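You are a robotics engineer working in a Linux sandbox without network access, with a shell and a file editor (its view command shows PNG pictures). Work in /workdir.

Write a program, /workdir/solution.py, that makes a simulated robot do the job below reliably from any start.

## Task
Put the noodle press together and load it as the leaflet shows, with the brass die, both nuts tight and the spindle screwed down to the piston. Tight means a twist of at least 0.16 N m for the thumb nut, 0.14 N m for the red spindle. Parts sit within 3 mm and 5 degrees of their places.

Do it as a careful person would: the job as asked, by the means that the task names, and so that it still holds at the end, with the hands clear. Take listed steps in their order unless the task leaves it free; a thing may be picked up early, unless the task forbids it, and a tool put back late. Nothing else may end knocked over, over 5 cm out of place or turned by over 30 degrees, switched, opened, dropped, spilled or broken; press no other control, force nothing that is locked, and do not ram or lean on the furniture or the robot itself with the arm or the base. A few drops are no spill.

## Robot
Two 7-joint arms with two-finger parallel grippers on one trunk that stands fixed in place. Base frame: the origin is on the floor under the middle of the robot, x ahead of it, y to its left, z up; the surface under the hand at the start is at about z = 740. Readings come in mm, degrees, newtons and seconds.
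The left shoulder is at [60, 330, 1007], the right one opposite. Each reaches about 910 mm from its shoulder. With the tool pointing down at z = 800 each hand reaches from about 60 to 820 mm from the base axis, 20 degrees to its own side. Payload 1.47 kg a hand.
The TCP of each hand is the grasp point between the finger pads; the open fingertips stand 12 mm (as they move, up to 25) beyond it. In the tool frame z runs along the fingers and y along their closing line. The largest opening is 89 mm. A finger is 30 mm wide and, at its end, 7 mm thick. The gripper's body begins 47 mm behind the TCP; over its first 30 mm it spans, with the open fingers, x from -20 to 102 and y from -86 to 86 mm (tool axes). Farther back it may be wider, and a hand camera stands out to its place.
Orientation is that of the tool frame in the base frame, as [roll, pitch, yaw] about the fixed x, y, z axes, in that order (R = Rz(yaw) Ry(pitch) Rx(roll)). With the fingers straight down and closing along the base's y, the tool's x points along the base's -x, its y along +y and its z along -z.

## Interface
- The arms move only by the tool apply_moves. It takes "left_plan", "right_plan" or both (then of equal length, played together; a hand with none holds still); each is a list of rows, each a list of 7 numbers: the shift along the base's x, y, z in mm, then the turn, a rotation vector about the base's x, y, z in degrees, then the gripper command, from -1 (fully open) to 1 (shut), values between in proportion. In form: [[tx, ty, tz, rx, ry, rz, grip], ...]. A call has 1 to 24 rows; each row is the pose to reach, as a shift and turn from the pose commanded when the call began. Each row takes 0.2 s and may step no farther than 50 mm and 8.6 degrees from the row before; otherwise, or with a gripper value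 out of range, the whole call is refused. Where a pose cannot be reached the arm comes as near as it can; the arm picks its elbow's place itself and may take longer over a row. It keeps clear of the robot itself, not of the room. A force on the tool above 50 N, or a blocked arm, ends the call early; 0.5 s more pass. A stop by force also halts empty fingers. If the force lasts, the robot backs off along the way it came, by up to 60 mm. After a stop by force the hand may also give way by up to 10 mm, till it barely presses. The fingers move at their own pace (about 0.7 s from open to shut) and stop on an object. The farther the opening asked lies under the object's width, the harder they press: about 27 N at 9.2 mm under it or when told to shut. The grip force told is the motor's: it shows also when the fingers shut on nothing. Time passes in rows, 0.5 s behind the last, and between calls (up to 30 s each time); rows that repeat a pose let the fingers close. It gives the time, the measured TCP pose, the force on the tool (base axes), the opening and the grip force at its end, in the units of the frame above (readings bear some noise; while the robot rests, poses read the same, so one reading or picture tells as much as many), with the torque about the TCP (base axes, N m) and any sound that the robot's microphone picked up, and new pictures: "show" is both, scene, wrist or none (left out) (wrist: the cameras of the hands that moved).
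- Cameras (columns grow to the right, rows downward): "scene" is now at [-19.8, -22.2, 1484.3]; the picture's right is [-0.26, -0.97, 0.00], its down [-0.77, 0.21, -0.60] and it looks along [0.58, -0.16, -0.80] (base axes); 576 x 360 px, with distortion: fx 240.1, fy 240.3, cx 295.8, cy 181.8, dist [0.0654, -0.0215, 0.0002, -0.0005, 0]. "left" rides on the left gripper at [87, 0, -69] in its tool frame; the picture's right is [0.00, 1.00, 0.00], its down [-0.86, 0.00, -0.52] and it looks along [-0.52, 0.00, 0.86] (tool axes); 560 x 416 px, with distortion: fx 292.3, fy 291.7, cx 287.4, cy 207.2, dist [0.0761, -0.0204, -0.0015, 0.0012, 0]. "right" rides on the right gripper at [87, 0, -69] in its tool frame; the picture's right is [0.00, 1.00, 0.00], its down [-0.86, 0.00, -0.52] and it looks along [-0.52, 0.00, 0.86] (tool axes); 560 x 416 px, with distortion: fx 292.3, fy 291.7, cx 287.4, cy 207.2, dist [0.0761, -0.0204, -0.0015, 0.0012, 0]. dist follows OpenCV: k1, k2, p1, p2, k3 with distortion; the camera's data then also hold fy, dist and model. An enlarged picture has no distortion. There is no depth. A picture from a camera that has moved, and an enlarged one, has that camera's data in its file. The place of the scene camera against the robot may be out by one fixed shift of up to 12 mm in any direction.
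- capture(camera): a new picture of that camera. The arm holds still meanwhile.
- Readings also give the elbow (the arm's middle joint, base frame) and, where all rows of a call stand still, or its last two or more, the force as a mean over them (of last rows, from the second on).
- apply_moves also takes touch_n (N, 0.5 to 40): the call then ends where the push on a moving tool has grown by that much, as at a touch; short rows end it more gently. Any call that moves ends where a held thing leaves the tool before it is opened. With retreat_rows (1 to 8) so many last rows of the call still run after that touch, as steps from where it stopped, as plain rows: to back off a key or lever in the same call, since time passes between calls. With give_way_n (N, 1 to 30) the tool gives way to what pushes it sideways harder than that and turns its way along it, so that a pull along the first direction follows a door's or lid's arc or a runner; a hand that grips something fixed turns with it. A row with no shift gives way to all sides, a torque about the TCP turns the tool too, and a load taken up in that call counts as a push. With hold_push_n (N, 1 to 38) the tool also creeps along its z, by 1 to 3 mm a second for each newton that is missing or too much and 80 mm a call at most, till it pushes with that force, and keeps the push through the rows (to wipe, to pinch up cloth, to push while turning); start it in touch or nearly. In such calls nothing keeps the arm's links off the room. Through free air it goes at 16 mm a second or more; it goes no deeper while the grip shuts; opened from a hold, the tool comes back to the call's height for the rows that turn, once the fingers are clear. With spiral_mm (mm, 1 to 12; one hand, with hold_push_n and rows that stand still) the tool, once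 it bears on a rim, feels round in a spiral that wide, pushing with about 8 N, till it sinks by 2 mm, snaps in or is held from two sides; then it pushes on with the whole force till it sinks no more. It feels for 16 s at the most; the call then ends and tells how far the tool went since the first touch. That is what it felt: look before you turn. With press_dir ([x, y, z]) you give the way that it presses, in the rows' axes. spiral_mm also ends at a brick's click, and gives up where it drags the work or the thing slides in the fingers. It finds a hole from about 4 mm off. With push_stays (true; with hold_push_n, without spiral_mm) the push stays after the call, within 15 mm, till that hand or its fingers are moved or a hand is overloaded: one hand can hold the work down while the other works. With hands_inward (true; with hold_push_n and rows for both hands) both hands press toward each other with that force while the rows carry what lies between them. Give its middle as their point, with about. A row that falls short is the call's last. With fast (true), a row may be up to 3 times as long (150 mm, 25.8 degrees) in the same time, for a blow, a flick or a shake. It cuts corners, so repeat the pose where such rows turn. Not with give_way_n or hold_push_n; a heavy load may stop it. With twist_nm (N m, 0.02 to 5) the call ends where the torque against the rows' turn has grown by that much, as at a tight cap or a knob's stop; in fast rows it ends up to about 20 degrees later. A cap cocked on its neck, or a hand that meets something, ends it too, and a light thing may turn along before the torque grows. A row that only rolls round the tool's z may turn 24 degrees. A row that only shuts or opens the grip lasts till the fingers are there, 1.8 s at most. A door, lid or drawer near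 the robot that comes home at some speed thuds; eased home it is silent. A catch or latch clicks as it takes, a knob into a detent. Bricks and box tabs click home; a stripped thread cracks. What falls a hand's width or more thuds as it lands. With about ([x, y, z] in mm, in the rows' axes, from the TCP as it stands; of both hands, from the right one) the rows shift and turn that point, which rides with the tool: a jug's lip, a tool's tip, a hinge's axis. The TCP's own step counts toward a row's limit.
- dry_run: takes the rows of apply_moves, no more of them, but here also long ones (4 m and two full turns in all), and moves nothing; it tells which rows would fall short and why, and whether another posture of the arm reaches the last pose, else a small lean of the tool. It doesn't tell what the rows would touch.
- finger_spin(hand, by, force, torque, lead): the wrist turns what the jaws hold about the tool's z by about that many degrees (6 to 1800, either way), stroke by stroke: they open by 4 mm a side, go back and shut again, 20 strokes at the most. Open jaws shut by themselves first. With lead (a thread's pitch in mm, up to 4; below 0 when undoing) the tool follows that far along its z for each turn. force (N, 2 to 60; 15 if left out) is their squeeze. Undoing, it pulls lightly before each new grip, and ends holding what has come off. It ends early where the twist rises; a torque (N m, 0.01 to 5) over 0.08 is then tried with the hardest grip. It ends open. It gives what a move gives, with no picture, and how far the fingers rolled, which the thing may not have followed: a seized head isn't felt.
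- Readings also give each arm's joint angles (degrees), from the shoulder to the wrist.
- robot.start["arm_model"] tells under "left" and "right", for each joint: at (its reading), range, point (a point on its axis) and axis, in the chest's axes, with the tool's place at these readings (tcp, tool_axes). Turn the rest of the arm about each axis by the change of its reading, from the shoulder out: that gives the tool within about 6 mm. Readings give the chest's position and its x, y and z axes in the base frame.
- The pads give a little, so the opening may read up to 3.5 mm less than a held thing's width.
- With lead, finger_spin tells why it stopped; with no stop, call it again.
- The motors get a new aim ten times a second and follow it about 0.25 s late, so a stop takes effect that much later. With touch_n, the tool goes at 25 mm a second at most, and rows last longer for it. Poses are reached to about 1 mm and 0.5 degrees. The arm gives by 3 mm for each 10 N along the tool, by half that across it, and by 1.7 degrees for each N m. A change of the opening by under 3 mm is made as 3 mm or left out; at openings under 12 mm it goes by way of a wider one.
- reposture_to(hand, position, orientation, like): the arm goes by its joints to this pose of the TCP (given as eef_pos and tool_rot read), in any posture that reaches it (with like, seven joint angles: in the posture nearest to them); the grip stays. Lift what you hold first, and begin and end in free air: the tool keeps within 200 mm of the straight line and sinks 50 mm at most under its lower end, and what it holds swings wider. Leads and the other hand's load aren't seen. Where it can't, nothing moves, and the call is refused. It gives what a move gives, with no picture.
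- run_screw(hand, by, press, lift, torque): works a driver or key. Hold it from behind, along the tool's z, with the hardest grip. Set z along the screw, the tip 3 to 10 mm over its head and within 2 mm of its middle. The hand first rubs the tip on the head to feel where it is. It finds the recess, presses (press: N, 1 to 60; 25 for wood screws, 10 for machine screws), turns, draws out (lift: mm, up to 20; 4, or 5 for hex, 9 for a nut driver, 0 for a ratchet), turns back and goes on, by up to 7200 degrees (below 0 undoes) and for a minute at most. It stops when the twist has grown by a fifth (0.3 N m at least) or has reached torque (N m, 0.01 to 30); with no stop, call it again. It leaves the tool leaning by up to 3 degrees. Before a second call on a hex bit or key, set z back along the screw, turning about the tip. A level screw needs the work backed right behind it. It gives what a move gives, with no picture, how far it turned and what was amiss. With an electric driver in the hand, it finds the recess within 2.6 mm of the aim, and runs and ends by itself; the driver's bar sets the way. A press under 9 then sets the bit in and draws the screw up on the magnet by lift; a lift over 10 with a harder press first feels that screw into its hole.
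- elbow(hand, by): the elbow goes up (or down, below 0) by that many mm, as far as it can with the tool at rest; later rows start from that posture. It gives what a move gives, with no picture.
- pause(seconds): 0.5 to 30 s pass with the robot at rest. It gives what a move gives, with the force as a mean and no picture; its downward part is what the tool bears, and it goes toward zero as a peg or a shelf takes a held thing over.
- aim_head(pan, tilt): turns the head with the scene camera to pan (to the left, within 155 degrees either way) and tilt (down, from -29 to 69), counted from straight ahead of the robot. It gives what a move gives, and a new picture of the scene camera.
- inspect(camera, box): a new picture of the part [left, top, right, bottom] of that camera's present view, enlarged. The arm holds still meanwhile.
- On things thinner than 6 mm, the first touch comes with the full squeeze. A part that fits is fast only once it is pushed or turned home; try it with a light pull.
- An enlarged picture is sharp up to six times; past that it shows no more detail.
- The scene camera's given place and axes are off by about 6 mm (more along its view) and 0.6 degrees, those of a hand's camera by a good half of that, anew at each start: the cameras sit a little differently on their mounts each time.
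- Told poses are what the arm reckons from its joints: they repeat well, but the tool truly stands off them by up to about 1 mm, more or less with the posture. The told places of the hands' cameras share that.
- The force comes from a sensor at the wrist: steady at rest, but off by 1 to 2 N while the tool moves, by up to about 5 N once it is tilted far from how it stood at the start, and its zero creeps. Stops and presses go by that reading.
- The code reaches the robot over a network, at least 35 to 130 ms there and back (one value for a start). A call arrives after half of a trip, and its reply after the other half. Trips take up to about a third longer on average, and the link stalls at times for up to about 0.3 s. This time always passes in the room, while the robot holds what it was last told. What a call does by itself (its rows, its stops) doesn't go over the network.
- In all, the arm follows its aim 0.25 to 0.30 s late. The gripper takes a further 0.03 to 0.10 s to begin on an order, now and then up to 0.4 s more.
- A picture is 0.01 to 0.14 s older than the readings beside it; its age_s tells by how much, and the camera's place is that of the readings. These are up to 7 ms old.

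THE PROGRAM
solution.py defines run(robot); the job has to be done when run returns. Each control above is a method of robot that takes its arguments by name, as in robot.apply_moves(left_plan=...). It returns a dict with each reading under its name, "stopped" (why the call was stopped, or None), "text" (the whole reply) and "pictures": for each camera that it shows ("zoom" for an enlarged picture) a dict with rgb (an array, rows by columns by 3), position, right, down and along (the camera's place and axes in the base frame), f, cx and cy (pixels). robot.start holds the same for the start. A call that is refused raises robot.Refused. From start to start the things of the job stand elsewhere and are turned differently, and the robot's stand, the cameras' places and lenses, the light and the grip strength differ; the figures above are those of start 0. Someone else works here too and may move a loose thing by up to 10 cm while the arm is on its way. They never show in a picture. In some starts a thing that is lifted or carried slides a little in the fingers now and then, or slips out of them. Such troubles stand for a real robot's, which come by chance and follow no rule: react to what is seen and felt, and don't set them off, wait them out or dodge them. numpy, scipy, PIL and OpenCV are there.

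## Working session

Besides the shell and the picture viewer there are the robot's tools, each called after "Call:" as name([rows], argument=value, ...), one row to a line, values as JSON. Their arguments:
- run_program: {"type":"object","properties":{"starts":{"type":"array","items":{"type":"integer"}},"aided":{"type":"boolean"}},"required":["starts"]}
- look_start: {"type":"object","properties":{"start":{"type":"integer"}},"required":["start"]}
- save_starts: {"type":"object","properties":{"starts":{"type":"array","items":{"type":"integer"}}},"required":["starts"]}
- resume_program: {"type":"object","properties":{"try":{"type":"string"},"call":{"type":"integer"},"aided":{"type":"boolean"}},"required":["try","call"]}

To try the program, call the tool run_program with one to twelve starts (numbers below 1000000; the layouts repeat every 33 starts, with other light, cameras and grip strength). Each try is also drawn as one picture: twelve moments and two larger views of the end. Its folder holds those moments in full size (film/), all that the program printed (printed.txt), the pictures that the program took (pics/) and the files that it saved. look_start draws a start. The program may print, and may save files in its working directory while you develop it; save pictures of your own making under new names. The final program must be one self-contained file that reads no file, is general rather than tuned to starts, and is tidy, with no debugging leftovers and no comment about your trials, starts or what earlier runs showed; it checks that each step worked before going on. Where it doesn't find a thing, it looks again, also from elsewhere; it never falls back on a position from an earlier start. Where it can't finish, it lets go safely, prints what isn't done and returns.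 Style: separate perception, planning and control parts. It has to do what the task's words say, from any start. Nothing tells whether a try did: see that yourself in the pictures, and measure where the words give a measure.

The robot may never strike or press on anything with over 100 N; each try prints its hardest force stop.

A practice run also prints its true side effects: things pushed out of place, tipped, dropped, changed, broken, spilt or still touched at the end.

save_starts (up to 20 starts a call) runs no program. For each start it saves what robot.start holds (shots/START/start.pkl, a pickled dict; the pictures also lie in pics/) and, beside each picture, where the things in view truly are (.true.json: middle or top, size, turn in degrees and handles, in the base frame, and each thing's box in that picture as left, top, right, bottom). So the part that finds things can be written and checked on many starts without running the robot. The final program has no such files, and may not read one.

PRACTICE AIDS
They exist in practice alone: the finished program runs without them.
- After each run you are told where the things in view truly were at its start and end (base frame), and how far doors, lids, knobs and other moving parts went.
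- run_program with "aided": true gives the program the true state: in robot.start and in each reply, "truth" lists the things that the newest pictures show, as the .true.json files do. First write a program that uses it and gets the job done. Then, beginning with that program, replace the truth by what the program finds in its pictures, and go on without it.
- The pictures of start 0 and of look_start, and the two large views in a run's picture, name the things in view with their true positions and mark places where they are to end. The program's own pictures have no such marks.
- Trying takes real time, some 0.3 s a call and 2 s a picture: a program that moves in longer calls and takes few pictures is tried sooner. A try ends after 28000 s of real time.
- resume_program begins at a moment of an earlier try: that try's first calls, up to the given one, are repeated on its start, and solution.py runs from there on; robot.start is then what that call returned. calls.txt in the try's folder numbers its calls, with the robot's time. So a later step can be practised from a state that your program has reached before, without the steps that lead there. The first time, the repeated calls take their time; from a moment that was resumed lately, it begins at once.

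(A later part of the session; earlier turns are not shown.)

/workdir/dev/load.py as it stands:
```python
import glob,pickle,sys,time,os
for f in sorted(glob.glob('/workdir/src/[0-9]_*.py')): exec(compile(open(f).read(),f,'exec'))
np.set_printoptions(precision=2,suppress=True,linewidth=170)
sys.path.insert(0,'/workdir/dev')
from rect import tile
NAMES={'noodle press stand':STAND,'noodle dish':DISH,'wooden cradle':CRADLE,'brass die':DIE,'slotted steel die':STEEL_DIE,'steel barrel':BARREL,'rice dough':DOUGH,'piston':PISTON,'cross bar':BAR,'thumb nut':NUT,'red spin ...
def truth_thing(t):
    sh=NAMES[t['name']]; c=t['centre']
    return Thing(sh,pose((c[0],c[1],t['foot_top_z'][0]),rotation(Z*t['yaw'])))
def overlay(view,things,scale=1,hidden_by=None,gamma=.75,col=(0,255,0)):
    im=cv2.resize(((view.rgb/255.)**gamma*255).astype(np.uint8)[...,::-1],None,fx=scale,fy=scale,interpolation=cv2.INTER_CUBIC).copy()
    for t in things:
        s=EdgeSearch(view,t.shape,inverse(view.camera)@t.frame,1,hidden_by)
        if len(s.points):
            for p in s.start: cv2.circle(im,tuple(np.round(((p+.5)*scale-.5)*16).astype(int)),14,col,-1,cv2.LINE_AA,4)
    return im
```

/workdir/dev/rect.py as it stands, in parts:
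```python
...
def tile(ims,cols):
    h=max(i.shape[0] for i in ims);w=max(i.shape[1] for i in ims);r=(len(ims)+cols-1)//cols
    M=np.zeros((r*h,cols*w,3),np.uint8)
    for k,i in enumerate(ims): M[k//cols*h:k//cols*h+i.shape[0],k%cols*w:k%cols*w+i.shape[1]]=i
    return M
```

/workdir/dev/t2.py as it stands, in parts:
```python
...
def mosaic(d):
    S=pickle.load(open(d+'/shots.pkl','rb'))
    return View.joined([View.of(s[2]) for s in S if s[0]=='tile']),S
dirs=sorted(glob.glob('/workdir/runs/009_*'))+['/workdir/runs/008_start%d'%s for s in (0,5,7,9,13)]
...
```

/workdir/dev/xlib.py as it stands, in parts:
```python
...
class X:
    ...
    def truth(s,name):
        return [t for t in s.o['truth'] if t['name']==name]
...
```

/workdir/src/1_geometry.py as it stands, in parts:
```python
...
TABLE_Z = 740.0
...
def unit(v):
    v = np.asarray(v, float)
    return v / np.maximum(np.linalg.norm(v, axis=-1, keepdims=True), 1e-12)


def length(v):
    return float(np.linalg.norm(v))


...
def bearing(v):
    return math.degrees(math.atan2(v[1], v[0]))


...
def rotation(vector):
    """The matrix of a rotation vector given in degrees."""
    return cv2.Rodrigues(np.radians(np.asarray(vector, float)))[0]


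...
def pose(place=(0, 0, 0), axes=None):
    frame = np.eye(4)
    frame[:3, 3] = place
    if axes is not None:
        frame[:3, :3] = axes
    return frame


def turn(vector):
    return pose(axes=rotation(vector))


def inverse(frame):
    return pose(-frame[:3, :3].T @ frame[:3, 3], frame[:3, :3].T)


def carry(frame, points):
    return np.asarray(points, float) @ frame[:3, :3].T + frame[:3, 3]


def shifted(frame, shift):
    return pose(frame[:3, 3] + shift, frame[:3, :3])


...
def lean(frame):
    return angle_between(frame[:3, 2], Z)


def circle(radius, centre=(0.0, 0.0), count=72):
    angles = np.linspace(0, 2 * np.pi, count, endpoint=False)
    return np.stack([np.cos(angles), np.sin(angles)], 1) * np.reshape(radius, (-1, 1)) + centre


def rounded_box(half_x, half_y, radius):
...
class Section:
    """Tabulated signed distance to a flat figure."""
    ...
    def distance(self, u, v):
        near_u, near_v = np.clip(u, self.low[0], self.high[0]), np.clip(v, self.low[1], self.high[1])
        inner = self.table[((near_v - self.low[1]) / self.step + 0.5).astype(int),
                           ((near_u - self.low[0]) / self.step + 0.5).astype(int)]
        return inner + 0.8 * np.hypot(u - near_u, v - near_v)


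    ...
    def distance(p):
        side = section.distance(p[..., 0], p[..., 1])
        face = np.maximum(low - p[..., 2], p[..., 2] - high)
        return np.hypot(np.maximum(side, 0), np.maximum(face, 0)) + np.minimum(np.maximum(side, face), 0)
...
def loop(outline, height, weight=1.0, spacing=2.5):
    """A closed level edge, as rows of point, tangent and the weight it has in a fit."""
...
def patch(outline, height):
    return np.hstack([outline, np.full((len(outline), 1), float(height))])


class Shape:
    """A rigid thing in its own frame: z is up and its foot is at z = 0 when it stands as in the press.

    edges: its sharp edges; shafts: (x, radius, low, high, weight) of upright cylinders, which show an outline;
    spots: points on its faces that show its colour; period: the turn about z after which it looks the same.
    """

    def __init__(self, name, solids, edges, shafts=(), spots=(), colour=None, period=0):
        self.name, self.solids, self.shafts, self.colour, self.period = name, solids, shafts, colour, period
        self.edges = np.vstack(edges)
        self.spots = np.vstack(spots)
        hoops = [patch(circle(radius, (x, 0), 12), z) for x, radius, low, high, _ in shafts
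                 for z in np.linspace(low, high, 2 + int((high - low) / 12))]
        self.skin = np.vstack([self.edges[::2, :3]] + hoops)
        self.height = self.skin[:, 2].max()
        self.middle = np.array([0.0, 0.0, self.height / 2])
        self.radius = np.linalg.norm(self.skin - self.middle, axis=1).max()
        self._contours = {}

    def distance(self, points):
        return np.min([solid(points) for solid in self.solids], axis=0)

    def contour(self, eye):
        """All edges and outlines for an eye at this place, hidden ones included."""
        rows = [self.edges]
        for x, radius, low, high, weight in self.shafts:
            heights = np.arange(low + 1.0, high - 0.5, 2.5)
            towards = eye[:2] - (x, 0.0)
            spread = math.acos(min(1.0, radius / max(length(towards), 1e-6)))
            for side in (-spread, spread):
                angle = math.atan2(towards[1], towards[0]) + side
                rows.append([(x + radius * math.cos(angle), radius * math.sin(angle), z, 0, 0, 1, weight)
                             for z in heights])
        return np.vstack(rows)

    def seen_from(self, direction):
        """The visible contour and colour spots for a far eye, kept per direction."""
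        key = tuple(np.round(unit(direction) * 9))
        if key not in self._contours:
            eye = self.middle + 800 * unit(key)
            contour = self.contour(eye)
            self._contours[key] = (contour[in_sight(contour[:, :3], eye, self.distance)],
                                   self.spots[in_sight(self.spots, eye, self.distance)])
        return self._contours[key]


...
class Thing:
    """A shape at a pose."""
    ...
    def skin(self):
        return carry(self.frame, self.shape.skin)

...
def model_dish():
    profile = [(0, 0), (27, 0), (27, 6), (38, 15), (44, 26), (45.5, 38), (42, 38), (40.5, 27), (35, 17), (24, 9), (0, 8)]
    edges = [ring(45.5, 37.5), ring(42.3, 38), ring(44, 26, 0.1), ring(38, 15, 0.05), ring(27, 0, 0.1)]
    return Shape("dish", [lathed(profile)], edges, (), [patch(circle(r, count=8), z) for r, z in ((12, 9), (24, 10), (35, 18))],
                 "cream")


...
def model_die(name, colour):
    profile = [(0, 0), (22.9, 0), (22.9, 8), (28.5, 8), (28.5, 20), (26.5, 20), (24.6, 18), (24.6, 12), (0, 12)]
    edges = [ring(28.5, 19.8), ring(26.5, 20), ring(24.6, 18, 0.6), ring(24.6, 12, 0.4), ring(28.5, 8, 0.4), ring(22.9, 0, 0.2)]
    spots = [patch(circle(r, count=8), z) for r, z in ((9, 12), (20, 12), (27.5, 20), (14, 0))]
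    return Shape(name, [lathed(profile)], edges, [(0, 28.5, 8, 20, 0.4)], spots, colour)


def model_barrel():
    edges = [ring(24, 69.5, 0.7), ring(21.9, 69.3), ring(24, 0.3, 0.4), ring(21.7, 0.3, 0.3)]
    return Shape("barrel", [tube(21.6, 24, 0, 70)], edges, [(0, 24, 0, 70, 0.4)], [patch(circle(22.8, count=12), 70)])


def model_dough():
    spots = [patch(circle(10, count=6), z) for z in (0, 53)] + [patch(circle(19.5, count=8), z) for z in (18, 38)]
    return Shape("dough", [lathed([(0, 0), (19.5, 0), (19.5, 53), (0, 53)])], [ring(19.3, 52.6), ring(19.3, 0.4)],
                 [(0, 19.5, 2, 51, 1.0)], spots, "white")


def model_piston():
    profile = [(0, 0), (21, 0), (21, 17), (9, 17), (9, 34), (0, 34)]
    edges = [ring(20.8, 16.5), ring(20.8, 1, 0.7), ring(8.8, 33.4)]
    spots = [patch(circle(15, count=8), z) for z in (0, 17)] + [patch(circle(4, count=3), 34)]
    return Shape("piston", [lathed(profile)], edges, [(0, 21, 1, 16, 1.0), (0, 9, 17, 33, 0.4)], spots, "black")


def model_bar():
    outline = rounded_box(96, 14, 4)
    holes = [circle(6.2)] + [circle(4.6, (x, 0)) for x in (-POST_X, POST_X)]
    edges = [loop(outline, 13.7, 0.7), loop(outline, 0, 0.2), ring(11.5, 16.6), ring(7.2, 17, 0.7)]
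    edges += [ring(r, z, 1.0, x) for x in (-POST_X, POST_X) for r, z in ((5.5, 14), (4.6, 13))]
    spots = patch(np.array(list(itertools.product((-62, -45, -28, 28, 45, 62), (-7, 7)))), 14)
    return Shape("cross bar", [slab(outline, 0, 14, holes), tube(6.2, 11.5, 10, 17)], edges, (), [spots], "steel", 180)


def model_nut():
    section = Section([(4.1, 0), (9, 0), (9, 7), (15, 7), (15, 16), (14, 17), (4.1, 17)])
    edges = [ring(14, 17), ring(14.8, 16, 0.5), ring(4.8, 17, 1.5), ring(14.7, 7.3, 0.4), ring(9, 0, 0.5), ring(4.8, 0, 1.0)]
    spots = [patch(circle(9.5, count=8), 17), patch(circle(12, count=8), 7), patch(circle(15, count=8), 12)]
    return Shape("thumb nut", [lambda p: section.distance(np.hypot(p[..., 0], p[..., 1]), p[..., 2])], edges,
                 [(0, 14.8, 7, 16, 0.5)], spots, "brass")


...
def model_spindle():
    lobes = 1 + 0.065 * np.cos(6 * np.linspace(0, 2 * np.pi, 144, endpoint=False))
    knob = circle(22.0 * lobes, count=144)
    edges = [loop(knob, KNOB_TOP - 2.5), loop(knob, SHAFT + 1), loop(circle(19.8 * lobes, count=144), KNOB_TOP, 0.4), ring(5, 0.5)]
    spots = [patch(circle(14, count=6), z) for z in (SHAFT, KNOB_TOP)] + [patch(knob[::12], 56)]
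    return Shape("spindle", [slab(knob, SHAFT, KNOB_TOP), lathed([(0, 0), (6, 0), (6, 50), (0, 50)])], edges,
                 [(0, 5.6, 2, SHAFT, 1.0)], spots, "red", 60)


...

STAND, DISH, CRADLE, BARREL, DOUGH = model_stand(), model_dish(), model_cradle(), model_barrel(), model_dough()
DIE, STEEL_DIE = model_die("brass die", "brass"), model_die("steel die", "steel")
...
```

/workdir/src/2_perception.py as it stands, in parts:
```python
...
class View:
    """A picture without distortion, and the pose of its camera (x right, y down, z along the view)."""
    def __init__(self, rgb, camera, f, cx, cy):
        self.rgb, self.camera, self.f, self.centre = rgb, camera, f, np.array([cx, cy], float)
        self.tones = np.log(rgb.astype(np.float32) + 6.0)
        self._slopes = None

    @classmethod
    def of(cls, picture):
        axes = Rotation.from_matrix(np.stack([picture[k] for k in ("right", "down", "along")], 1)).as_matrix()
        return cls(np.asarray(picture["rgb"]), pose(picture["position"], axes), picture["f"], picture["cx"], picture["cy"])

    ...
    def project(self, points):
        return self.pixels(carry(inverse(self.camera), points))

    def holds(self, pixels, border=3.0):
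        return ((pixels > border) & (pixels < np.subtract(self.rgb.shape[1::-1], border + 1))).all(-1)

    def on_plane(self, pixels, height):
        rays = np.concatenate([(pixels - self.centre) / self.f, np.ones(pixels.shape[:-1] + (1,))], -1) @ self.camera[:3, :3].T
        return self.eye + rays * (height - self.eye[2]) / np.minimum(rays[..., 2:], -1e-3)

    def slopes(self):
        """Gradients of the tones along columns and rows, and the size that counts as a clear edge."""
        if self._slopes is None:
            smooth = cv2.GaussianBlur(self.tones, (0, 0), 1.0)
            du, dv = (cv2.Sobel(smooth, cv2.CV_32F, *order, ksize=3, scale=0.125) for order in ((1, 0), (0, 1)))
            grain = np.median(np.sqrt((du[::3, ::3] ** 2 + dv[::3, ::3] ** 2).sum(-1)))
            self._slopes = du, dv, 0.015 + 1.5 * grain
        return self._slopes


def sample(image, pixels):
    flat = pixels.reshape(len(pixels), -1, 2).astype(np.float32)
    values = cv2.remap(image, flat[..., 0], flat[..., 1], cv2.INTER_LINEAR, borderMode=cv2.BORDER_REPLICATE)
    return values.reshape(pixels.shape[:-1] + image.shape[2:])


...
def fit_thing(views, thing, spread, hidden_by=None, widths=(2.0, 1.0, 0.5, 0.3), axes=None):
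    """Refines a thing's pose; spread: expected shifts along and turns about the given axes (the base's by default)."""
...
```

View /tmp/a.png

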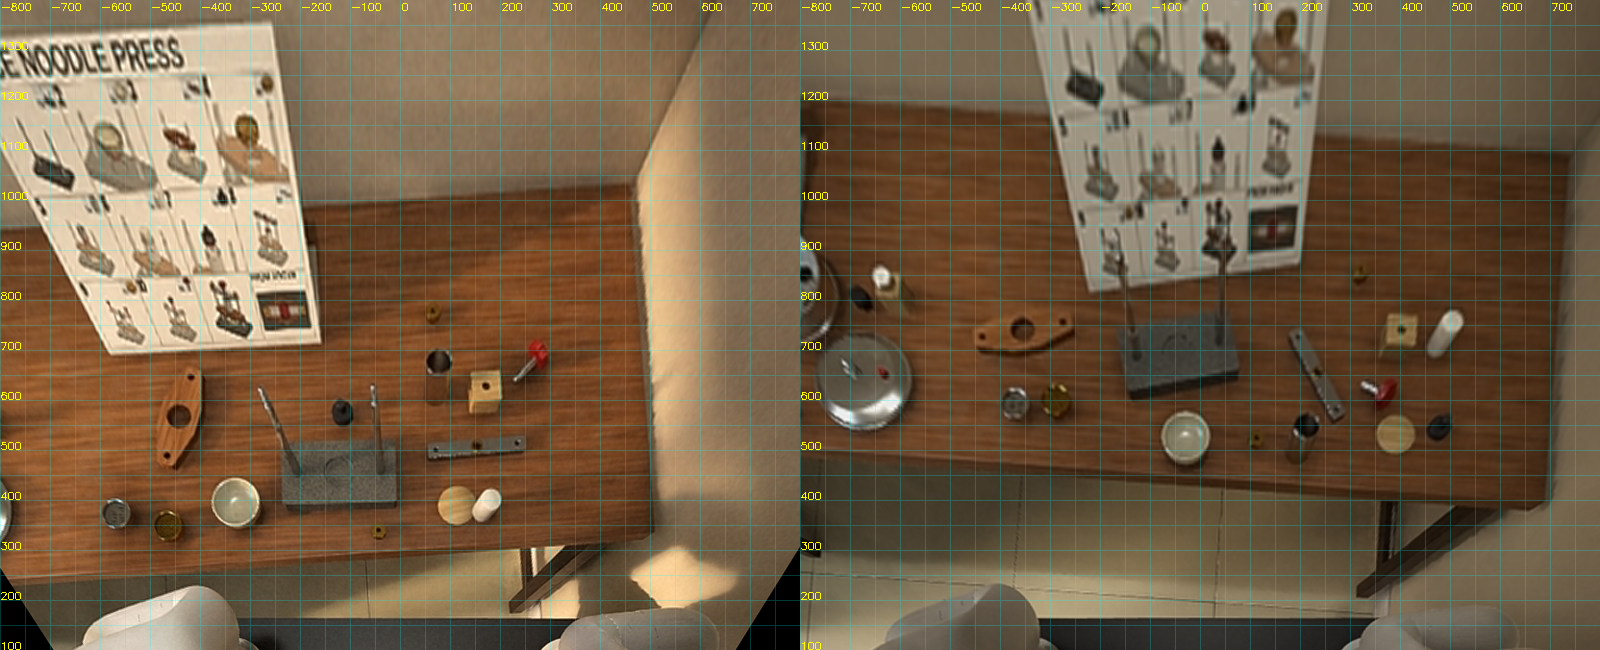

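```bash
cd /workdir; python3 - <<'E'
import json,glob
for f in sorted(glob.glob('shots/*/pics/*.true.json')):
    for t in json.load(open(f))['things']:
        if 'leaf' in t['name'] and 'scene' in f: print(f[:9],t)
E
python3 - <<'E'
import re
p='/workdir/src/1_geometry.py'
s=open(p).read()
old=s[s.index('class Shape:'):s.index('    def distance(self, points):\n        return np.min([solid')]
new='''class Shape:
    """A rigid thing in its own frame: z is up and its foot is at z = 0 when it stands as in the press.

    edges: its sharp edges; shafts: (x, radius, low, high, weight) of upright cylinders, which show an outline;
    spots: points on its faces that show its colour; period: the turn about z after which it looks the same;
    tilts: the turns about its x axis with which it may rest on the table, the usual one first.
    """

    def __init__(self, name, solids, edges, shafts=(), spots=(), colour=None, period=0, tilts=(0,)):
        self.name, self.solids, self.shafts, self.colour = name, solids, shafts, colour
        self.period, self.tilts = period, tilts
        self.edges = np.vstack(edges)
        self.spots = np.vstack(spots)
        hoops = [patch(circle(radius, (x, 0), 12), z) for x, radius, low, high, _ in shafts
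                 for z in np.linspace(low, high, 2 + int((high - low) / 12))]
        self.skin = np.vstack([self.edges[::2, :3]] + hoops)
        self.height = self.skin[:, 2].max()
        self.middle = np.array([0.0, 0.0, self.height / 2])
        self.radius = np.linalg.norm(self.skin - self.middle, axis=1).max()
        self._contours = {}

    def resting(self, tilt, yaw=0.0, place=(0.0, 0.0)):
        """Its frame when it rests on the table with its middle over a place."""
        frame = pose(axes=rotation(Z * yaw) @ rotation(X * tilt))
        height = TABLE_Z - (carry(frame, self.skin)[:, 2].min() if tilt else 0.0)
        return shifted(frame, np.append(np.subtract(place, carry(frame, self.middle)[:2]), height))

    def yaws(self, tilt, step):
        """The turns about the vertical in which it looks different."""
        span = 360 if tilt % 180 else self.period
        return np.linspace(0, span, max(1, round(span / step)), endpoint=False)

'''
s=s.replace(old,new)
s=s.replace("key = tuple(np.round(unit(direction) * 9))","key = tuple(np.round(unit(direction) * 5))")
s=s.replace("eye = self.middle + 800 * unit(key)","eye = self.middle + 8 * max(self.radius, 100) * unit(key)")
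s=s.replace('''"cream")
''','''"cream", tilts=(0, 180))
''')
s=s.replace("[(0, 28.5, 8, 20, 0.4)], spots, colour)","[(0, 28.5, 8, 20, 0.4)], spots, colour, tilts=(0, 180))")
s=s.replace('''[patch(circle(22.8, count=12), 70)])''','''spots, "steel", tilts=(0, 90))''')
s=s.replace('''    return Shape("barrel",''','''    spots = [patch(circle(22.8, count=12), z) for z in (0, 70)]
    return Shape("barrel",''')
s=s.replace('''spots, "white")''','''spots, "cream", tilts=(0, 90))''')
s=s.replace('''spots, "black")''','''spots, "black", tilts=(0, 90, 180))''')
s=s.replace('''[spots], "steel", 180)''','''spots, "steel", 180,
                 (0, 90, 180))''')
s=s.replace('''    spots = patch(np.array(list(itertools.product((-62, -45, -28, 28, 45, 62), (-7, 7)))), 14)
''','''    spots = [np.array([(x, y, z) for x in (-62, -45, -28, 28, 45, 62)])
             for y, z in ((-7, 14), (7, 14), (0, 0), (-14, 7), (14, 7))]
''')
s=s.replace('''spots, "brass")''','''spots, "brass", tilts=(0, 180, 90))''')
s=s.replace('''spots, "red", 60)''','''spots, "red", 60, (72, 180))''')
s=s.replace('''STAND, DISH, CRADLE, BARREL, DOUGH =''','''def model_leaflet():
    """The leaflet on its easel; it faces -x and its lower edge runs along y."""
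    face = pose((0, 0, 1), rotation(Y * -63))
    edges = loop(rounded_box(148.5, 210, 0.5) + (148.5, 0), 0, spacing=8)
    edges = np.hstack([carry(face, edges[:, :3]), edges[:, 3:6] @ face[:3, :3].T, edges[:, 6:]])
    spots = [carry(face, [(u, v, 0) for u in (4, 293) for v in np.linspace(-200, 200, 9)]),
             carry(face, [(u, v, 0) for u in np.linspace(20, 280, 6) for v in (-206, 206)])]
    easel = Section([(0, 0), (180, 0), (180, 266), (135, 266)], step=1.0)
    return Shape("leaflet", [lambda p: np.maximum(easel.distance(p[..., 0], p[..., 2]), np.abs(p[..., 1]) - 210)],
                 [edges], (), spots, "paper", 360)


TABLE_DEPTH = 700.0


def model_table():
    """The right end of the table top, with the walls behind and beside it; x runs to the back and y to the left."""
    front, right = -TABLE_DEPTH / 2, -500.0
    edges = loop(np.array([(front, right), (-front, right), (-front, 500), (front, 500)]), 0, spacing=12)
    edges = edges[edges[:, 1] < 499]
    edges[edges[:, 0] < front + 1, 2] = -25
    spots = [(x, y, 0) for x in (front + 20, -front - 25) for y in np.linspace(right + 25, 450, 10)]
    spots += [(x, right + 25, 0) for x in np.linspace(-270, 270, 7)]
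    return Shape("table", [lambda p: np.minimum(-front - p[..., 0], p[..., 1] - right) + 5], [edges], (), [np.array(spots)],
                 "teak", 360)


LEAFLET, TABLE = model_leaflet(), model_table()
STAND, DISH, CRADLE, BARREL, DOUGH =''')
open(p,'w').write(s)

p='/workdir/src/2_perception.py'
s=open(p).read()
s=s.replace('''        self._slopes = None

''','''        self._slopes = self._hues = None

''',1)
s=s.replace('''def sample(image, pixels):''','''    def hues(self):
        """Redness, blueness and brightness against those of the table's wood, which cancels the light's colour."""
        if self._hues is None:
            red, green, blue = cv2.split(cv2.GaussianBlur(self.tones, (0, 0), 1.0))
            hues = np.dstack([red - green, blue - green, (red + green + blue) / 3])
            some = hues[::4, ::4].reshape(-1, 3)
            wood = some[(np.abs(some[:, 0] - 0.42) < 0.2) & (np.abs(some[:, 1] + 0.5) < 0.22)]
            self._hues = hues - (np.median(wood, axis=0) if len(wood) > 50 else np.float32((0.42, -0.5, 4.3)))
        return self._hues


def sample(image, pixels):''').replace('''        return self._slopes


    def hues''','''        return self._slopes

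    def hues''')
s+='''

# --- searching the table ---------------------------------------------------------------------

# Middle and spread of each colour's hues.
COLOURS = {
    "teak": ((0.0, 0.0, 0.0), (0.09, 0.12, 0.7)),
    "grey": ((-0.35, 0.36, 0.07), (0.08, 0.10, 0.35)),
    "cream": ((-0.32, 0.31, 0.75), (0.09, 0.12, 0.40)),
    "paper": ((-0.32, 0.33, 0.9), (0.09, 0.12, 0.35)),
    "wood": ((0.08, -0.11, 0.15), (0.07, 0.09, 0.35)),
    "pine": ((-0.16, 0.02, 0.5), (0.07, 0.12, 0.40)),
    "brass": ((-0.03, -0.62, -0.2), (0.16, 0.28, 0.60)),
    "steel": ((-0.28, 0.30, 0.2), (0.11, 0.14, 0.55)),
    "black": ((-0.34, 0.42, -0.55), (0.11, 0.13, 0.30)),
    "red": ((1.15, 0.40, -0.5), (0.45, 0.30, 0.70)),
}


def likeness(hues, colour):
    middle, spread = np.float32(COLOURS[colour])
    return np.exp(-0.5 * (((hues - middle) / spread) ** 2).sum(-1))


def colour_match(view, thing):
    """How well the faces of a thing that are in sight show its colour, from 0 to 1."""
    spots = thing.shape.seen_from(carry(inverse(thing.frame), view.eye) - thing.shape.middle)[1]
    pixels = view.project(carry(thing.frame, spots))
    pixels = pixels[view.holds(pixels)]
    return float(likeness(sample(view.hues(), pixels), thing.shape.colour).mean()) if len(pixels) else 0.0


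class Scan:
    """Slides a shape over a rectangle of the table and scores its contour and colour at each place and turn."""

    PATCH = 240.0

    def __init__(self, view, shape, low, high):
        self.view, self.shape = view, shape
        self.cell = cell = float(np.clip(shape.radius / 22, 2.0, 10.0))
        span = np.subtract(high, low)
        self.patches = np.ceil(span / self.PATCH).astype(int)
        self.side = np.ceil(span / self.patches / cell).astype(int)
        self.margin = int(shape.radius / cell) + 3
        self.origin = np.subtract(low, self.margin * cell)
        pixel = length(np.append(np.add(low, high) / 2, TABLE_Z) - view.eye) / view.f
        blur = max(0.6 * cell / pixel, 0.5)
        du, dv, clear = view.slopes()
        uu, vv, uv = ((a * b).sum(-1) for a, b in ((du, du), (dv, dv), (du, dv)))
        edges = cv2.GaussianBlur(np.dstack([uu - vv, 2 * uv]) / (uu + vv + (1.3 * clear) ** 2)[..., None], (0, 0), blur)
        edges *= 0.8 * math.hypot(blur, 1.0)
        edges /= np.maximum(np.linalg.norm(edges, axis=-1, keepdims=True), 1.0)
        self.field = np.dstack([edges, cv2.GaussianBlur(likeness(view.hues(), shape.colour), (0, 0), blur)]).astype(np.float32)
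        self.levels = {}

    def _level(self, level):
        """Edge directions (as doubled angles) and colour on a level plane, cut into all windows of a patch's size."""
        if level not in self.levels:
            view, cell = self.view, self.cell
            plane = np.array([[cell, 0, self.origin[0]], [0, cell, self.origin[1]], [0, 0, TABLE_Z + level * cell], [0, 0, 1]])
            lens = np.array([[view.f, 0, view.centre[0]], [0, view.f, view.centre[1]], [0, 0, 1]])
            size = self.patches * self.side + 2 * self.margin
            flat = cv2.warpPerspective(self.field, lens @ inverse(view.camera)[:3] @ plane, tuple(size),
                                       flags=cv2.INTER_LINEAR | cv2.WARP_INVERSE_MAP)
            self.levels[level] = sliding_window_view(np.ascontiguousarray(flat.transpose(2, 1, 0)), tuple(self.side), (1, 2))
        return self.levels[level]

    def _scores(self, frame, corner, centre):
        """The scores over the patch at a corner cell, for the shape at a frame over the patch's centre."""
        contour, spots = self.shape.seen_from(carry(inverse(frame), self.view.eye) - self.shape.middle)
        run = np.cumsum(contour[:, 6])
        contour = contour[np.searchsorted(run, np.linspace(0, run[-1], 49)[:-1] + run[-1] / 96)]
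        points = carry(frame, np.vstack([contour[:, :3], spots]))
        along = unit(self.view.project(carry(frame, contour[:, :3] + contour[:, 3:6])) - self.view.project(points[:48]))
        weights = np.zeros((len(points), 3), np.float32)
        weights[:48, :2] = np.stack([along[:, 1] ** 2 - along[:, 0] ** 2, -2 * along[:, 0] * along[:, 1]], 1) / 48
        weights[48:, 2] = 0.6 / max(len(spots), 1)
        levels = np.round((points[:, 2] - TABLE_Z) / self.cell).astype(int)
        flat = self.view.on_plane(self.view.project(points), (TABLE_Z + levels * self.cell)[:, None])
        cells = np.clip(np.round((flat[:, :2] - centre) / self.cell).astype(int), -self.margin, self.margin) + corner
        scores = np.zeros(self.side, np.float32)
        for level in np.unique(levels):
            mine = levels == level
            scores += np.tensordot(weights[mine].T, self._level(level)[:, cells[mine, 0], cells[mine, 1]], 2)
        return scores

    def candidates(self, tilt, count, yaws=None):
        """The best places and turns for the shape resting at a tilt."""
        shape = self.shape
        yaws = shape.yaws(tilt, math.degrees(1.7 * self.cell / shape.radius)) if yaws is None else yaws
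        best = np.zeros(self.patches * self.side, np.float32)
        best_yaw = best.copy()
        for index in itertools.product(*map(range, self.patches)):
            first = np.multiply(index, self.side)
            area = tuple(slice(a, a + n) for a, n in zip(first, self.side))
            centre = self.origin + (first + self.margin + self.side / 2) * self.cell
            if (carry(inverse(self.view.camera), np.append(centre, TABLE_Z))[2] > 20):
                scores = np.array([self._scores(shape.resting(tilt, yaw, centre), first + self.margin, centre) for yaw in yaws])
                best[area], best_yaw[area] = scores.max(0), yaws[scores.argmax(0)]
        found = []
        for _ in range(count):
            cell = np.array(np.unravel_index(best.argmax(), best.shape))
            place = self.origin + (cell + self.margin) * self.cell
            found.append(Thing(shape, shape.resting(tilt, best_yaw[tuple(cell)], place), float(best.max())))
            cv2.circle(best, tuple(map(int, cell[::-1])), int(0.6 * shape.radius / self.cell), 0, -1)
        return found
'''
open(p,'w').write(s)
E
cat > dev/t3.py <<'E'
exec(open('/workdir/dev/t2.py').read().split('if __name__')[0])
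ims=[]
for d in dirs[:8]:
    v,S=mosaic(d); w=View.of(S[0][2]); t0=time.time()
    tb=Scan(w,TABLE,(450,-480),(920,240)).candidates(0,2,np.arange(-27,27.1,1.5))
    lf=Scan(w,LEAFLET,(520,-320),(1000,620)).candidates(0,2,np.arange(-40,40.1,3))
    a=fit_thing([w],tb[0],(15,15,8,0,0,2),widths=(10,7,5,4)); b=fit_thing([w],lf[0],(15,15,8,0,3,3),widths=(10,7,5,4))
    print(d[-12:],[round(t.score,2) for t in tb+lf],a.frame[:3,3],round(bearing(a.frame[:3,0]),1),round(a.score,2),b.frame[:3,3],round(bearing(b.frame[:3,0]),1),round(lean(b.frame),1),round(b.score,2),round(time.time()-t0,1))
    ims.append(overlay(w,[a,b]))
cv2.imwrite('/tmp/a.png',tile(ims,3))
E
python3 dev/t3.py
```

```text
shots/15/ {'name': 'noodle press leaflet', 'centre': [802.0, -38.0, 873.0], 'size': [420.0, 193.0, 265.0], 'yaw': -105.0, 'tilt': 0, 'foot_top_z': [740.0, 1005.0], 'box': [178, 55, 299, 151]}
shots/3/p {'name': 'noodle press leaflet', 'centre': [886.0, 56.0, 873.0], 'size': [420.0, 193.0, 265.0], 'yaw': -93.0, 'tilt': 0, 'foot_top_z': [740.0, 1005.0], 'box': [168, 77, 283, 162]}
shots/4/p {'name': 'noodle press leaflet', 'centre': [793.0, -80.0, 873.0], 'size': [420.0, 193.0, 265.0], 'yaw': -102.0, 'tilt': 0, 'foot_top_z': [740.0, 1005.0], 'box': [202, 67, 309, 151]}
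shots/5/p {'name': 'noodle press leaflet', 'centre': [822.0, 384.0, 873.0], 'size': [420.0, 193.0, 265.0], 'yaw': -90.0, 'tilt': 0, 'foot_top_z': [740.0, 1005.0], 'box': [217, 84, 308, 162]}
s/009_start1 [1.14, 1.08, 1.23, 0.59] [ 766.46 -180.43  734.91] -10.9 0.48 [878.71  87.9  743.07] -12.2 1.7 0.78 0.5
/009_start10 [1.17, 1.1, 1.19, 0.64] [ 790.33 -206.77  722.71] -4.0 0.71 [835.79  21.87 743.54] 7.9 3.3 0.82 0.5
/009_start15 [1.16, 1.15, 1.21, 0.6] [ 614.75 -322.26  749.67] -11.9 0.79 [712.54 -14.49 751.9 ] -15.0 2.2 0.72 0.4
/009_start17 [1.3, 0.85, 1.25, 0.65] [807.24 -49.33 738.96] 1.8 0.77 [847.55 371.75 746.62] -3.9 2.4 0.82 0.4
/009_start19 [1.3, 0.66, 1.19, 0.62] [720.2   21.89 742.75] 7.3 0.79 [737.61 406.87 749.46] 2.9 2.1 0.76 0.4
s/009_start2 [1.22, 0.62, 1.28, 0.64] [662.82  -3.16 742.51] 2.9 0.52 [705.73 360.07 750.9 ] 3.2 2.6 0.72 0.4
s/009_start3 [1.1, 0.98, 1.03, 0.55] [ 727.12 -223.5   745.62] -4.6 0.72 [804.85  62.25 758.98] -2.7 0.4 0.74 0.5
s/009_start4 [1.18, 1.13, 1.18, 0.67] [ 610.95 -294.05  745.48] -13.3 0.55 [694.32 -63.66 753.26] -12.3 1.7 0.75 0.4
```

View /tmp/a.png

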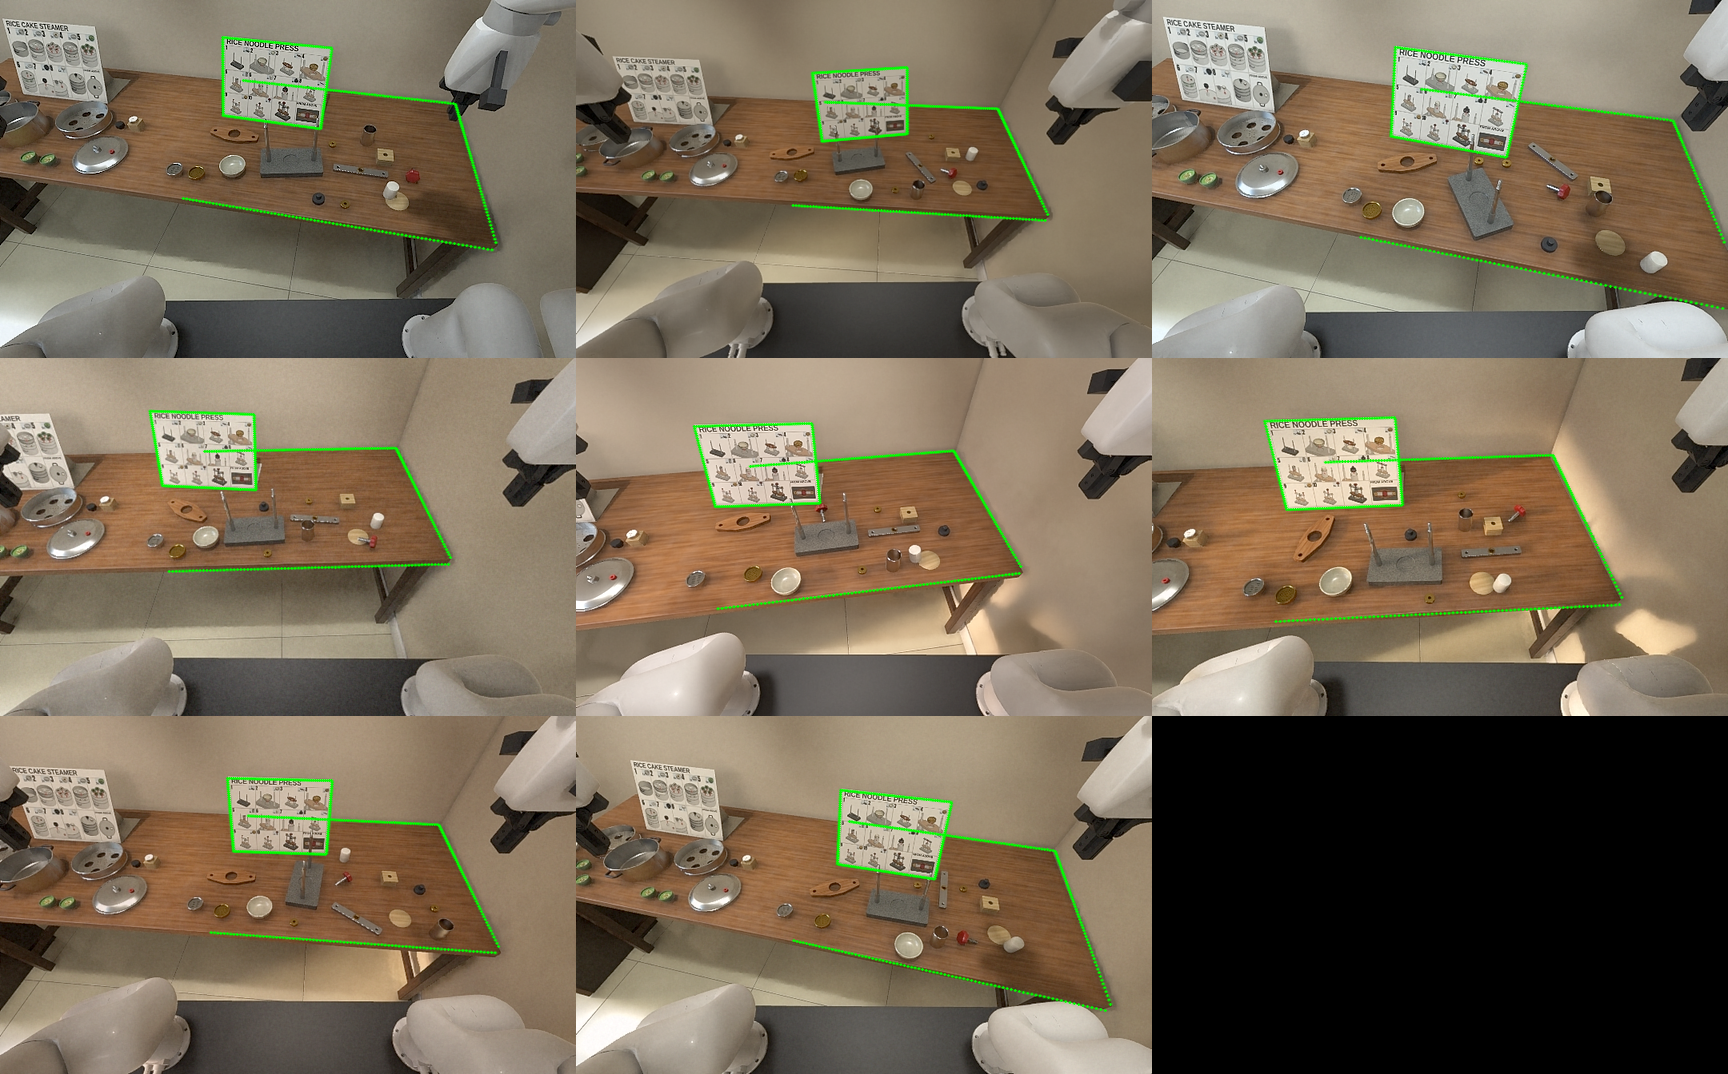

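```bash
cd /workdir; cat > dev/t4.py <<'E'
exec(open('/workdir/dev/t2.py').read().split('if __name__')[0])
SH=[STAND,DISH,CRADLE,DIE,STEEL_DIE,BARREL,DOUGH,PISTON,BAR,NUT,SPINDLE,REST,BOARD]
for d in dirs[int(sys.argv[1]):int(sys.argv[2])]:
    v,S=mosaic(d); t0=time.time(); T=pickle.load(open(d+'/truth.pkl','rb'))
    if isinstance(T,dict): T=list(T.values())
    print(d)
    for sh in SH:
        t1=time.time()
        cs=Scan(v,sh,(230,-700),(950,700)).candidates(sh.tilts[0],5); t2=time.time(); out=[]
        for c in cs:
            f=fit_thing([v],c,(4,4,6,0,0,4 if len(sh.yaws(sh.tilts[0],5))>1 else 0),widths=(2.5,1.5,1,.6))
            tr=[np.hypot(*(np.array(t['centre'][:2])-f.centre[:2])) for t in T if NAMES.get(t['name']) is sh]
            out.append('%s%.2f/%.2f/%.2f'%('*' if tr and min(tr)<30 else ' ',c.score,f.score,colour_match(v,f)))
        print('  %-13s'%sh.name,'  '.join(out),'%.1f %.1f'%(t2-t1,time.time()-t2))
E
python3 dev/t4.py 0 5
```

```text
/workdir/runs/009_start1
  stand         *0.96/0.58/0.86   0.51/0.07/0.43   0.51/0.12/0.38   0.49/0.05/0.54   0.49/0.18/0.32 1.7 0.2
  dish          *1.40/0.70/0.79   0.79/0.27/0.49   0.71/0.17/0.67   0.71/0.20/0.64   0.68/0.19/0.67 0.4 0.1
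  cradle        *1.22/0.78/0.76   0.63/0.13/0.64   0.63/0.15/0.57   0.61/0.18/0.52   0.61/0.29/0.50 1.0 0.1
  brass die     *1.32/0.47/0.76   0.87/0.53/0.00  *0.69/0.32/0.48   0.59/0.27/0.02   0.54/0.28/0.12 0.3 0.1
  steel die      1.27/0.53/0.78   0.87/0.47/0.00   0.72/0.36/0.49   0.70/0.13/0.76   0.70/0.07/0.93 0.3 0.1
  barrel        *1.02/0.51/0.65   0.99/0.42/0.71   0.74/0.14/0.85   0.73/0.16/0.79   0.70/0.11/0.91 0.5 0.1
  dough         *1.13/0.68/0.59   0.70/0.18/0.81   0.69/0.22/0.76   0.67/0.27/0.63   0.66/0.12/0.85 0.5 0.0
  piston        *1.26/0.68/0.75  *0.61/0.34/0.53   0.56/0.34/0.31   0.55/0.25/0.32   0.53/0.33/0.15 0.4 0.0
  cross bar     *1.06/0.64/0.55   0.79/0.19/0.88   0.78/0.17/0.89   0.78/0.18/0.89   0.77/0.17/0.89 1.0 0.1
  thumb nut     *1.20/0.64/0.73  *1.08/0.59/0.72   0.77/0.38/0.90   0.76/0.37/0.81   0.71/0.36/0.15 0.3 0.1
  spindle       *1.01/0.50/0.67  *0.80/0.28/0.55  *0.77/0.21/0.61   0.74/0.25/0.55   0.67/0.36/0.00 4.4 0.1
  spindle rest   1.29/0.82/0.83   0.71/0.17/0.70   0.70/0.34/0.52   0.58/0.37/0.33   0.55/0.28/0.40 1.1 0.1
  dough board   *1.01/0.69/0.53   0.78/0.27/0.75   0.57/0.20/0.60   0.52/0.27/0.03   0.52/0.32/0.02 0.2 0.0
/workdir/runs/009_start10
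  stand         *1.07/0.46/0.87   0.54/0.18/0.28   0.50/0.21/0.32   0.46/0.14/0.53   0.44/0.23/0.43 1.0 0.2
  dish          *1.38/0.71/0.74   0.77/0.23/0.49   0.75/0.17/0.71   0.72/0.20/0.64   0.70/0.13/0.69 0.3 0.1
  cradle        *1.27/0.72/0.75   0.74/0.14/0.64   0.68/0.19/0.45   0.65/0.15/0.68   0.64/0.19/0.62 0.8 0.1
  brass die     *1.31/0.42/0.75   0.86/0.53/0.00  *0.65/0.30/0.52   0.57/0.35/0.08   0.56/0.25/0.12 0.3 0.1
  steel die      1.28/0.53/0.80   0.87/0.42/0.00   0.75/0.38/0.49   0.74/0.13/0.81   0.73/0.12/0.80 0.3 0.1
  barrel        *1.03/0.61/0.57   1.00/0.34/0.65   0.77/0.17/0.80   0.76/0.14/0.86   0.73/0.18/0.78 0.4 0.1
  dough         *1.20/0.62/0.56   0.82/0.40/0.60   0.78/0.41/0.65   0.78/0.30/0.51   0.76/0.30/0.54 0.4 0.0
  piston        *1.30/0.49/0.94  *0.69/0.32/0.61   0.65/0.28/0.38   0.57/0.30/0.43   0.55/0.39/0.00 0.3 0.0
  cross bar     *1.10/0.58/0.65   0.81/0.16/0.86   0.81/0.17/0.85   0.81/0.17/0.86   0.78/0.15/0.88 0.9 0.1
  thumb nut     *1.22/0.56/0.72  *1.02/0.53/0.71   0.80/0.35/0.79   0.74/0.34/0.90   0.71/0.33/0.79 0.2 0.0
  spindle        0.70/0.31/0.01   0.69/0.44/0.01   0.67/0.26/0.01   0.67/0.31/0.01   0.66/0.36/0.00 4.2 0.1
  spindle rest   1.34/0.77/0.85   0.78/0.20/0.81   0.68/0.35/0.53   0.64/0.19/0.69   0.63/0.25/0.50 1.0 0.0
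  dough board    1.36/0.87/0.73   0.79/0.30/0.69   0.61/0.25/0.51   0.60/0.31/0.02   0.58/0.32/0.00 0.2 0.0
/workdir/runs/009_start15
  stand         *1.00/0.65/0.84   0.57/0.20/0.51   0.49/0.10/0.34   0.48/0.17/0.44   0.44/0.20/0.42 1.0 0.2
  dish          *1.38/0.81/0.78   0.77/0.15/0.75   0.76/0.28/0.52   0.72/0.12/0.86   0.69/0.17/0.68 0.3 0.1
  cradle        *1.19/0.76/0.70   0.64/0.16/0.47   0.57/0.17/0.33   0.56/0.12/0.48   0.55/0.14/0.52 0.8 0.1
  brass die     *1.33/0.46/0.77   0.88/0.55/0.00   0.61/0.33/0.03   0.54/0.21/0.27   0.52/0.24/0.08 0.2 0.1
  steel die      1.32/0.55/0.84   0.86/0.46/0.00   0.70/0.12/0.82   0.70/0.13/0.82   0.68/0.21/0.55 0.2 0.1
  barrel        *1.04/0.58/0.62   0.98/0.34/0.76   0.76/0.17/0.74   0.74/0.17/0.84   0.73/0.18/0.83 0.4 0.1
  dough         *1.22/0.60/0.69   0.80/0.21/0.77   0.77/0.30/0.69   0.70/0.24/0.80   0.68/0.11/0.86 0.4 0.1
  piston        *1.23/0.71/0.75   0.61/0.25/0.39   0.59/0.26/0.45   0.54/0.29/0.24   0.54/0.35/0.06 0.3 0.0
  cross bar     *1.11/0.59/0.68   0.72/0.12/0.75   0.72/0.18/0.62   0.71/0.22/0.78   0.71/0.27/0.65 0.9 0.1
  thumb nut     *1.12/0.63/0.65  *1.11/0.65/0.61   0.78/0.40/0.92   0.77/0.41/0.85   0.77/0.33/0.19 0.2 0.0
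  spindle        0.67/0.41/0.01   0.66/0.44/0.01   0.65/0.37/0.00   0.64/0.32/0.01   0.63/0.37/0.01 4.0 0.1
  spindle rest   1.17/0.67/0.83   0.64/0.24/0.62   0.62/0.50/0.10   0.60/0.36/0.38   0.58/0.20/0.54 1.0 0.0
  dough board    1.16/0.86/0.50   0.58/0.21/0.63   0.54/0.26/0.48   0.53/0.16/0.55   0.50/0.24/0.01 0.2 0.0
/workdir/runs/009_start17
  stand         *1.05/0.60/0.85   0.57/0.20/0.41   0.48/0.17/0.34   0.45/0.11/0.34   0.43/0.07/0.42 0.9 0.2
  dish          *1.42/0.66/0.80   0.75/0.24/0.49   0.69/0.16/0.72   0.65/0.17/0.68   0.65/0.16/0.67 0.2 0.1
  cradle        *1.14/0.73/0.68   0.61/0.15/0.56   0.55/0.15/0.48   0.54/0.17/0.43   0.54/0.15/0.41 0.8 0.1
  brass die     *1.31/0.42/0.77   0.85/0.52/0.00   0.66/0.28/0.48   0.54/0.36/0.06  *0.50/0.16/0.47 0.3 0.1
  steel die      1.26/0.52/0.81   0.84/0.42/0.00   0.75/0.35/0.48   0.70/0.06/0.85   0.68/0.10/0.86 0.3 0.1
  barrel        *1.10/0.57/0.74   1.00/0.40/0.69   0.73/0.16/0.75   0.71/0.10/0.87   0.69/0.12/0.90 0.4 0.1
  dough         *1.24/0.69/0.60   0.73/0.15/0.79   0.70/0.19/0.77   0.69/0.28/0.65   0.63/0.15/0.60 0.4 0.0
  piston        *1.21/0.58/0.88  *0.66/0.35/0.46   0.52/0.37/0.00   0.51/0.35/0.09   0.49/0.39/0.00 0.3 0.1
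  cross bar     *0.98/0.53/0.58   0.80/0.13/0.90   0.80/0.14/0.89   0.79/0.15/0.89   0.79/0.16/0.90 0.8 0.1
  thumb nut     *1.21/0.57/0.75  *1.09/0.52/0.70   0.78/0.32/0.82   0.74/0.33/0.88   0.73/0.34/0.82 0.2 0.0
  spindle        0.70/0.39/0.00   0.69/0.40/0.00   0.67/0.44/0.00   0.67/0.42/0.00   0.66/0.37/0.01 4.4 0.1
  spindle rest   1.29/0.82/0.81   0.67/0.19/0.67   0.65/0.26/0.52   0.54/0.32/0.15   0.53/0.17/0.52 0.9 0.0
  dough board    1.13/0.90/0.56   0.77/0.26/0.74   0.60/0.22/0.44   0.53/0.33/0.02   0.50/0.32/0.02 0.2 0.0
/workdir/runs/009_start19
  stand         *1.12/0.54/0.94   0.49/0.14/0.38   0.48/0.21/0.51   0.47/0.18/0.34   0.47/0.13/0.36 1.0 0.2
  dish          *1.40/0.78/0.78   0.73/0.25/0.39   0.65/0.14/0.63   0.65/0.19/0.67   0.64/0.17/0.62 0.3 0.1
  cradle        *1.29/0.81/0.77   0.75/0.20/0.57   0.72/0.16/0.51   0.68/0.12/0.72   0.66/0.20/0.46 0.8 0.1
  brass die     *1.33/0.58/0.85   0.85/0.50/0.00  *0.69/0.29/0.51   0.65/0.37/0.08   0.60/0.27/0.11 0.3 0.1
  steel die      1.25/0.50/0.76   0.88/0.57/0.00   0.80/0.37/0.51   0.71/0.08/0.91   0.71/0.06/0.90 0.3 0.1
  barrel        *1.07/0.65/0.64   1.00/0.30/0.70   0.71/0.12/0.85   0.70/0.14/0.64   0.69/0.08/0.91 0.5 0.1
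  dough         *0.89/0.37/0.41   0.75/0.17/0.70   0.71/0.32/0.65   0.70/0.15/0.81   0.69/0.27/0.63 0.4 0.0
  piston        *1.29/0.67/0.91  *0.75/0.37/0.66   0.63/0.42/0.00   0.59/0.32/0.13   0.54/0.38/0.00 0.4 0.1
  cross bar     *1.12/0.57/0.54   0.84/0.19/0.89   0.83/0.20/0.87   0.83/0.18/0.87   0.83/0.19/0.89 0.9 0.1
  thumb nut     *1.29/0.62/0.69  *1.13/0.60/0.70   0.78/0.45/0.79   0.75/0.39/0.87   0.73/0.45/0.77 0.2 0.0
  spindle       *0.91/0.69/0.30   0.72/0.42/0.00   0.68/0.41/0.00   0.67/0.41/0.01   0.66/0.46/0.00 4.2 0.1
  spindle rest   1.27/0.77/0.82   0.74/0.20/0.72   0.66/0.19/0.65   0.62/0.25/0.51   0.48/0.35/0.07 1.0 0.1
  dough board    1.13/0.75/0.64   0.87/0.26/0.77   0.59/0.22/0.39   0.51/0.24/0.03   0.51/0.37/0.01 0.2 0.0
```

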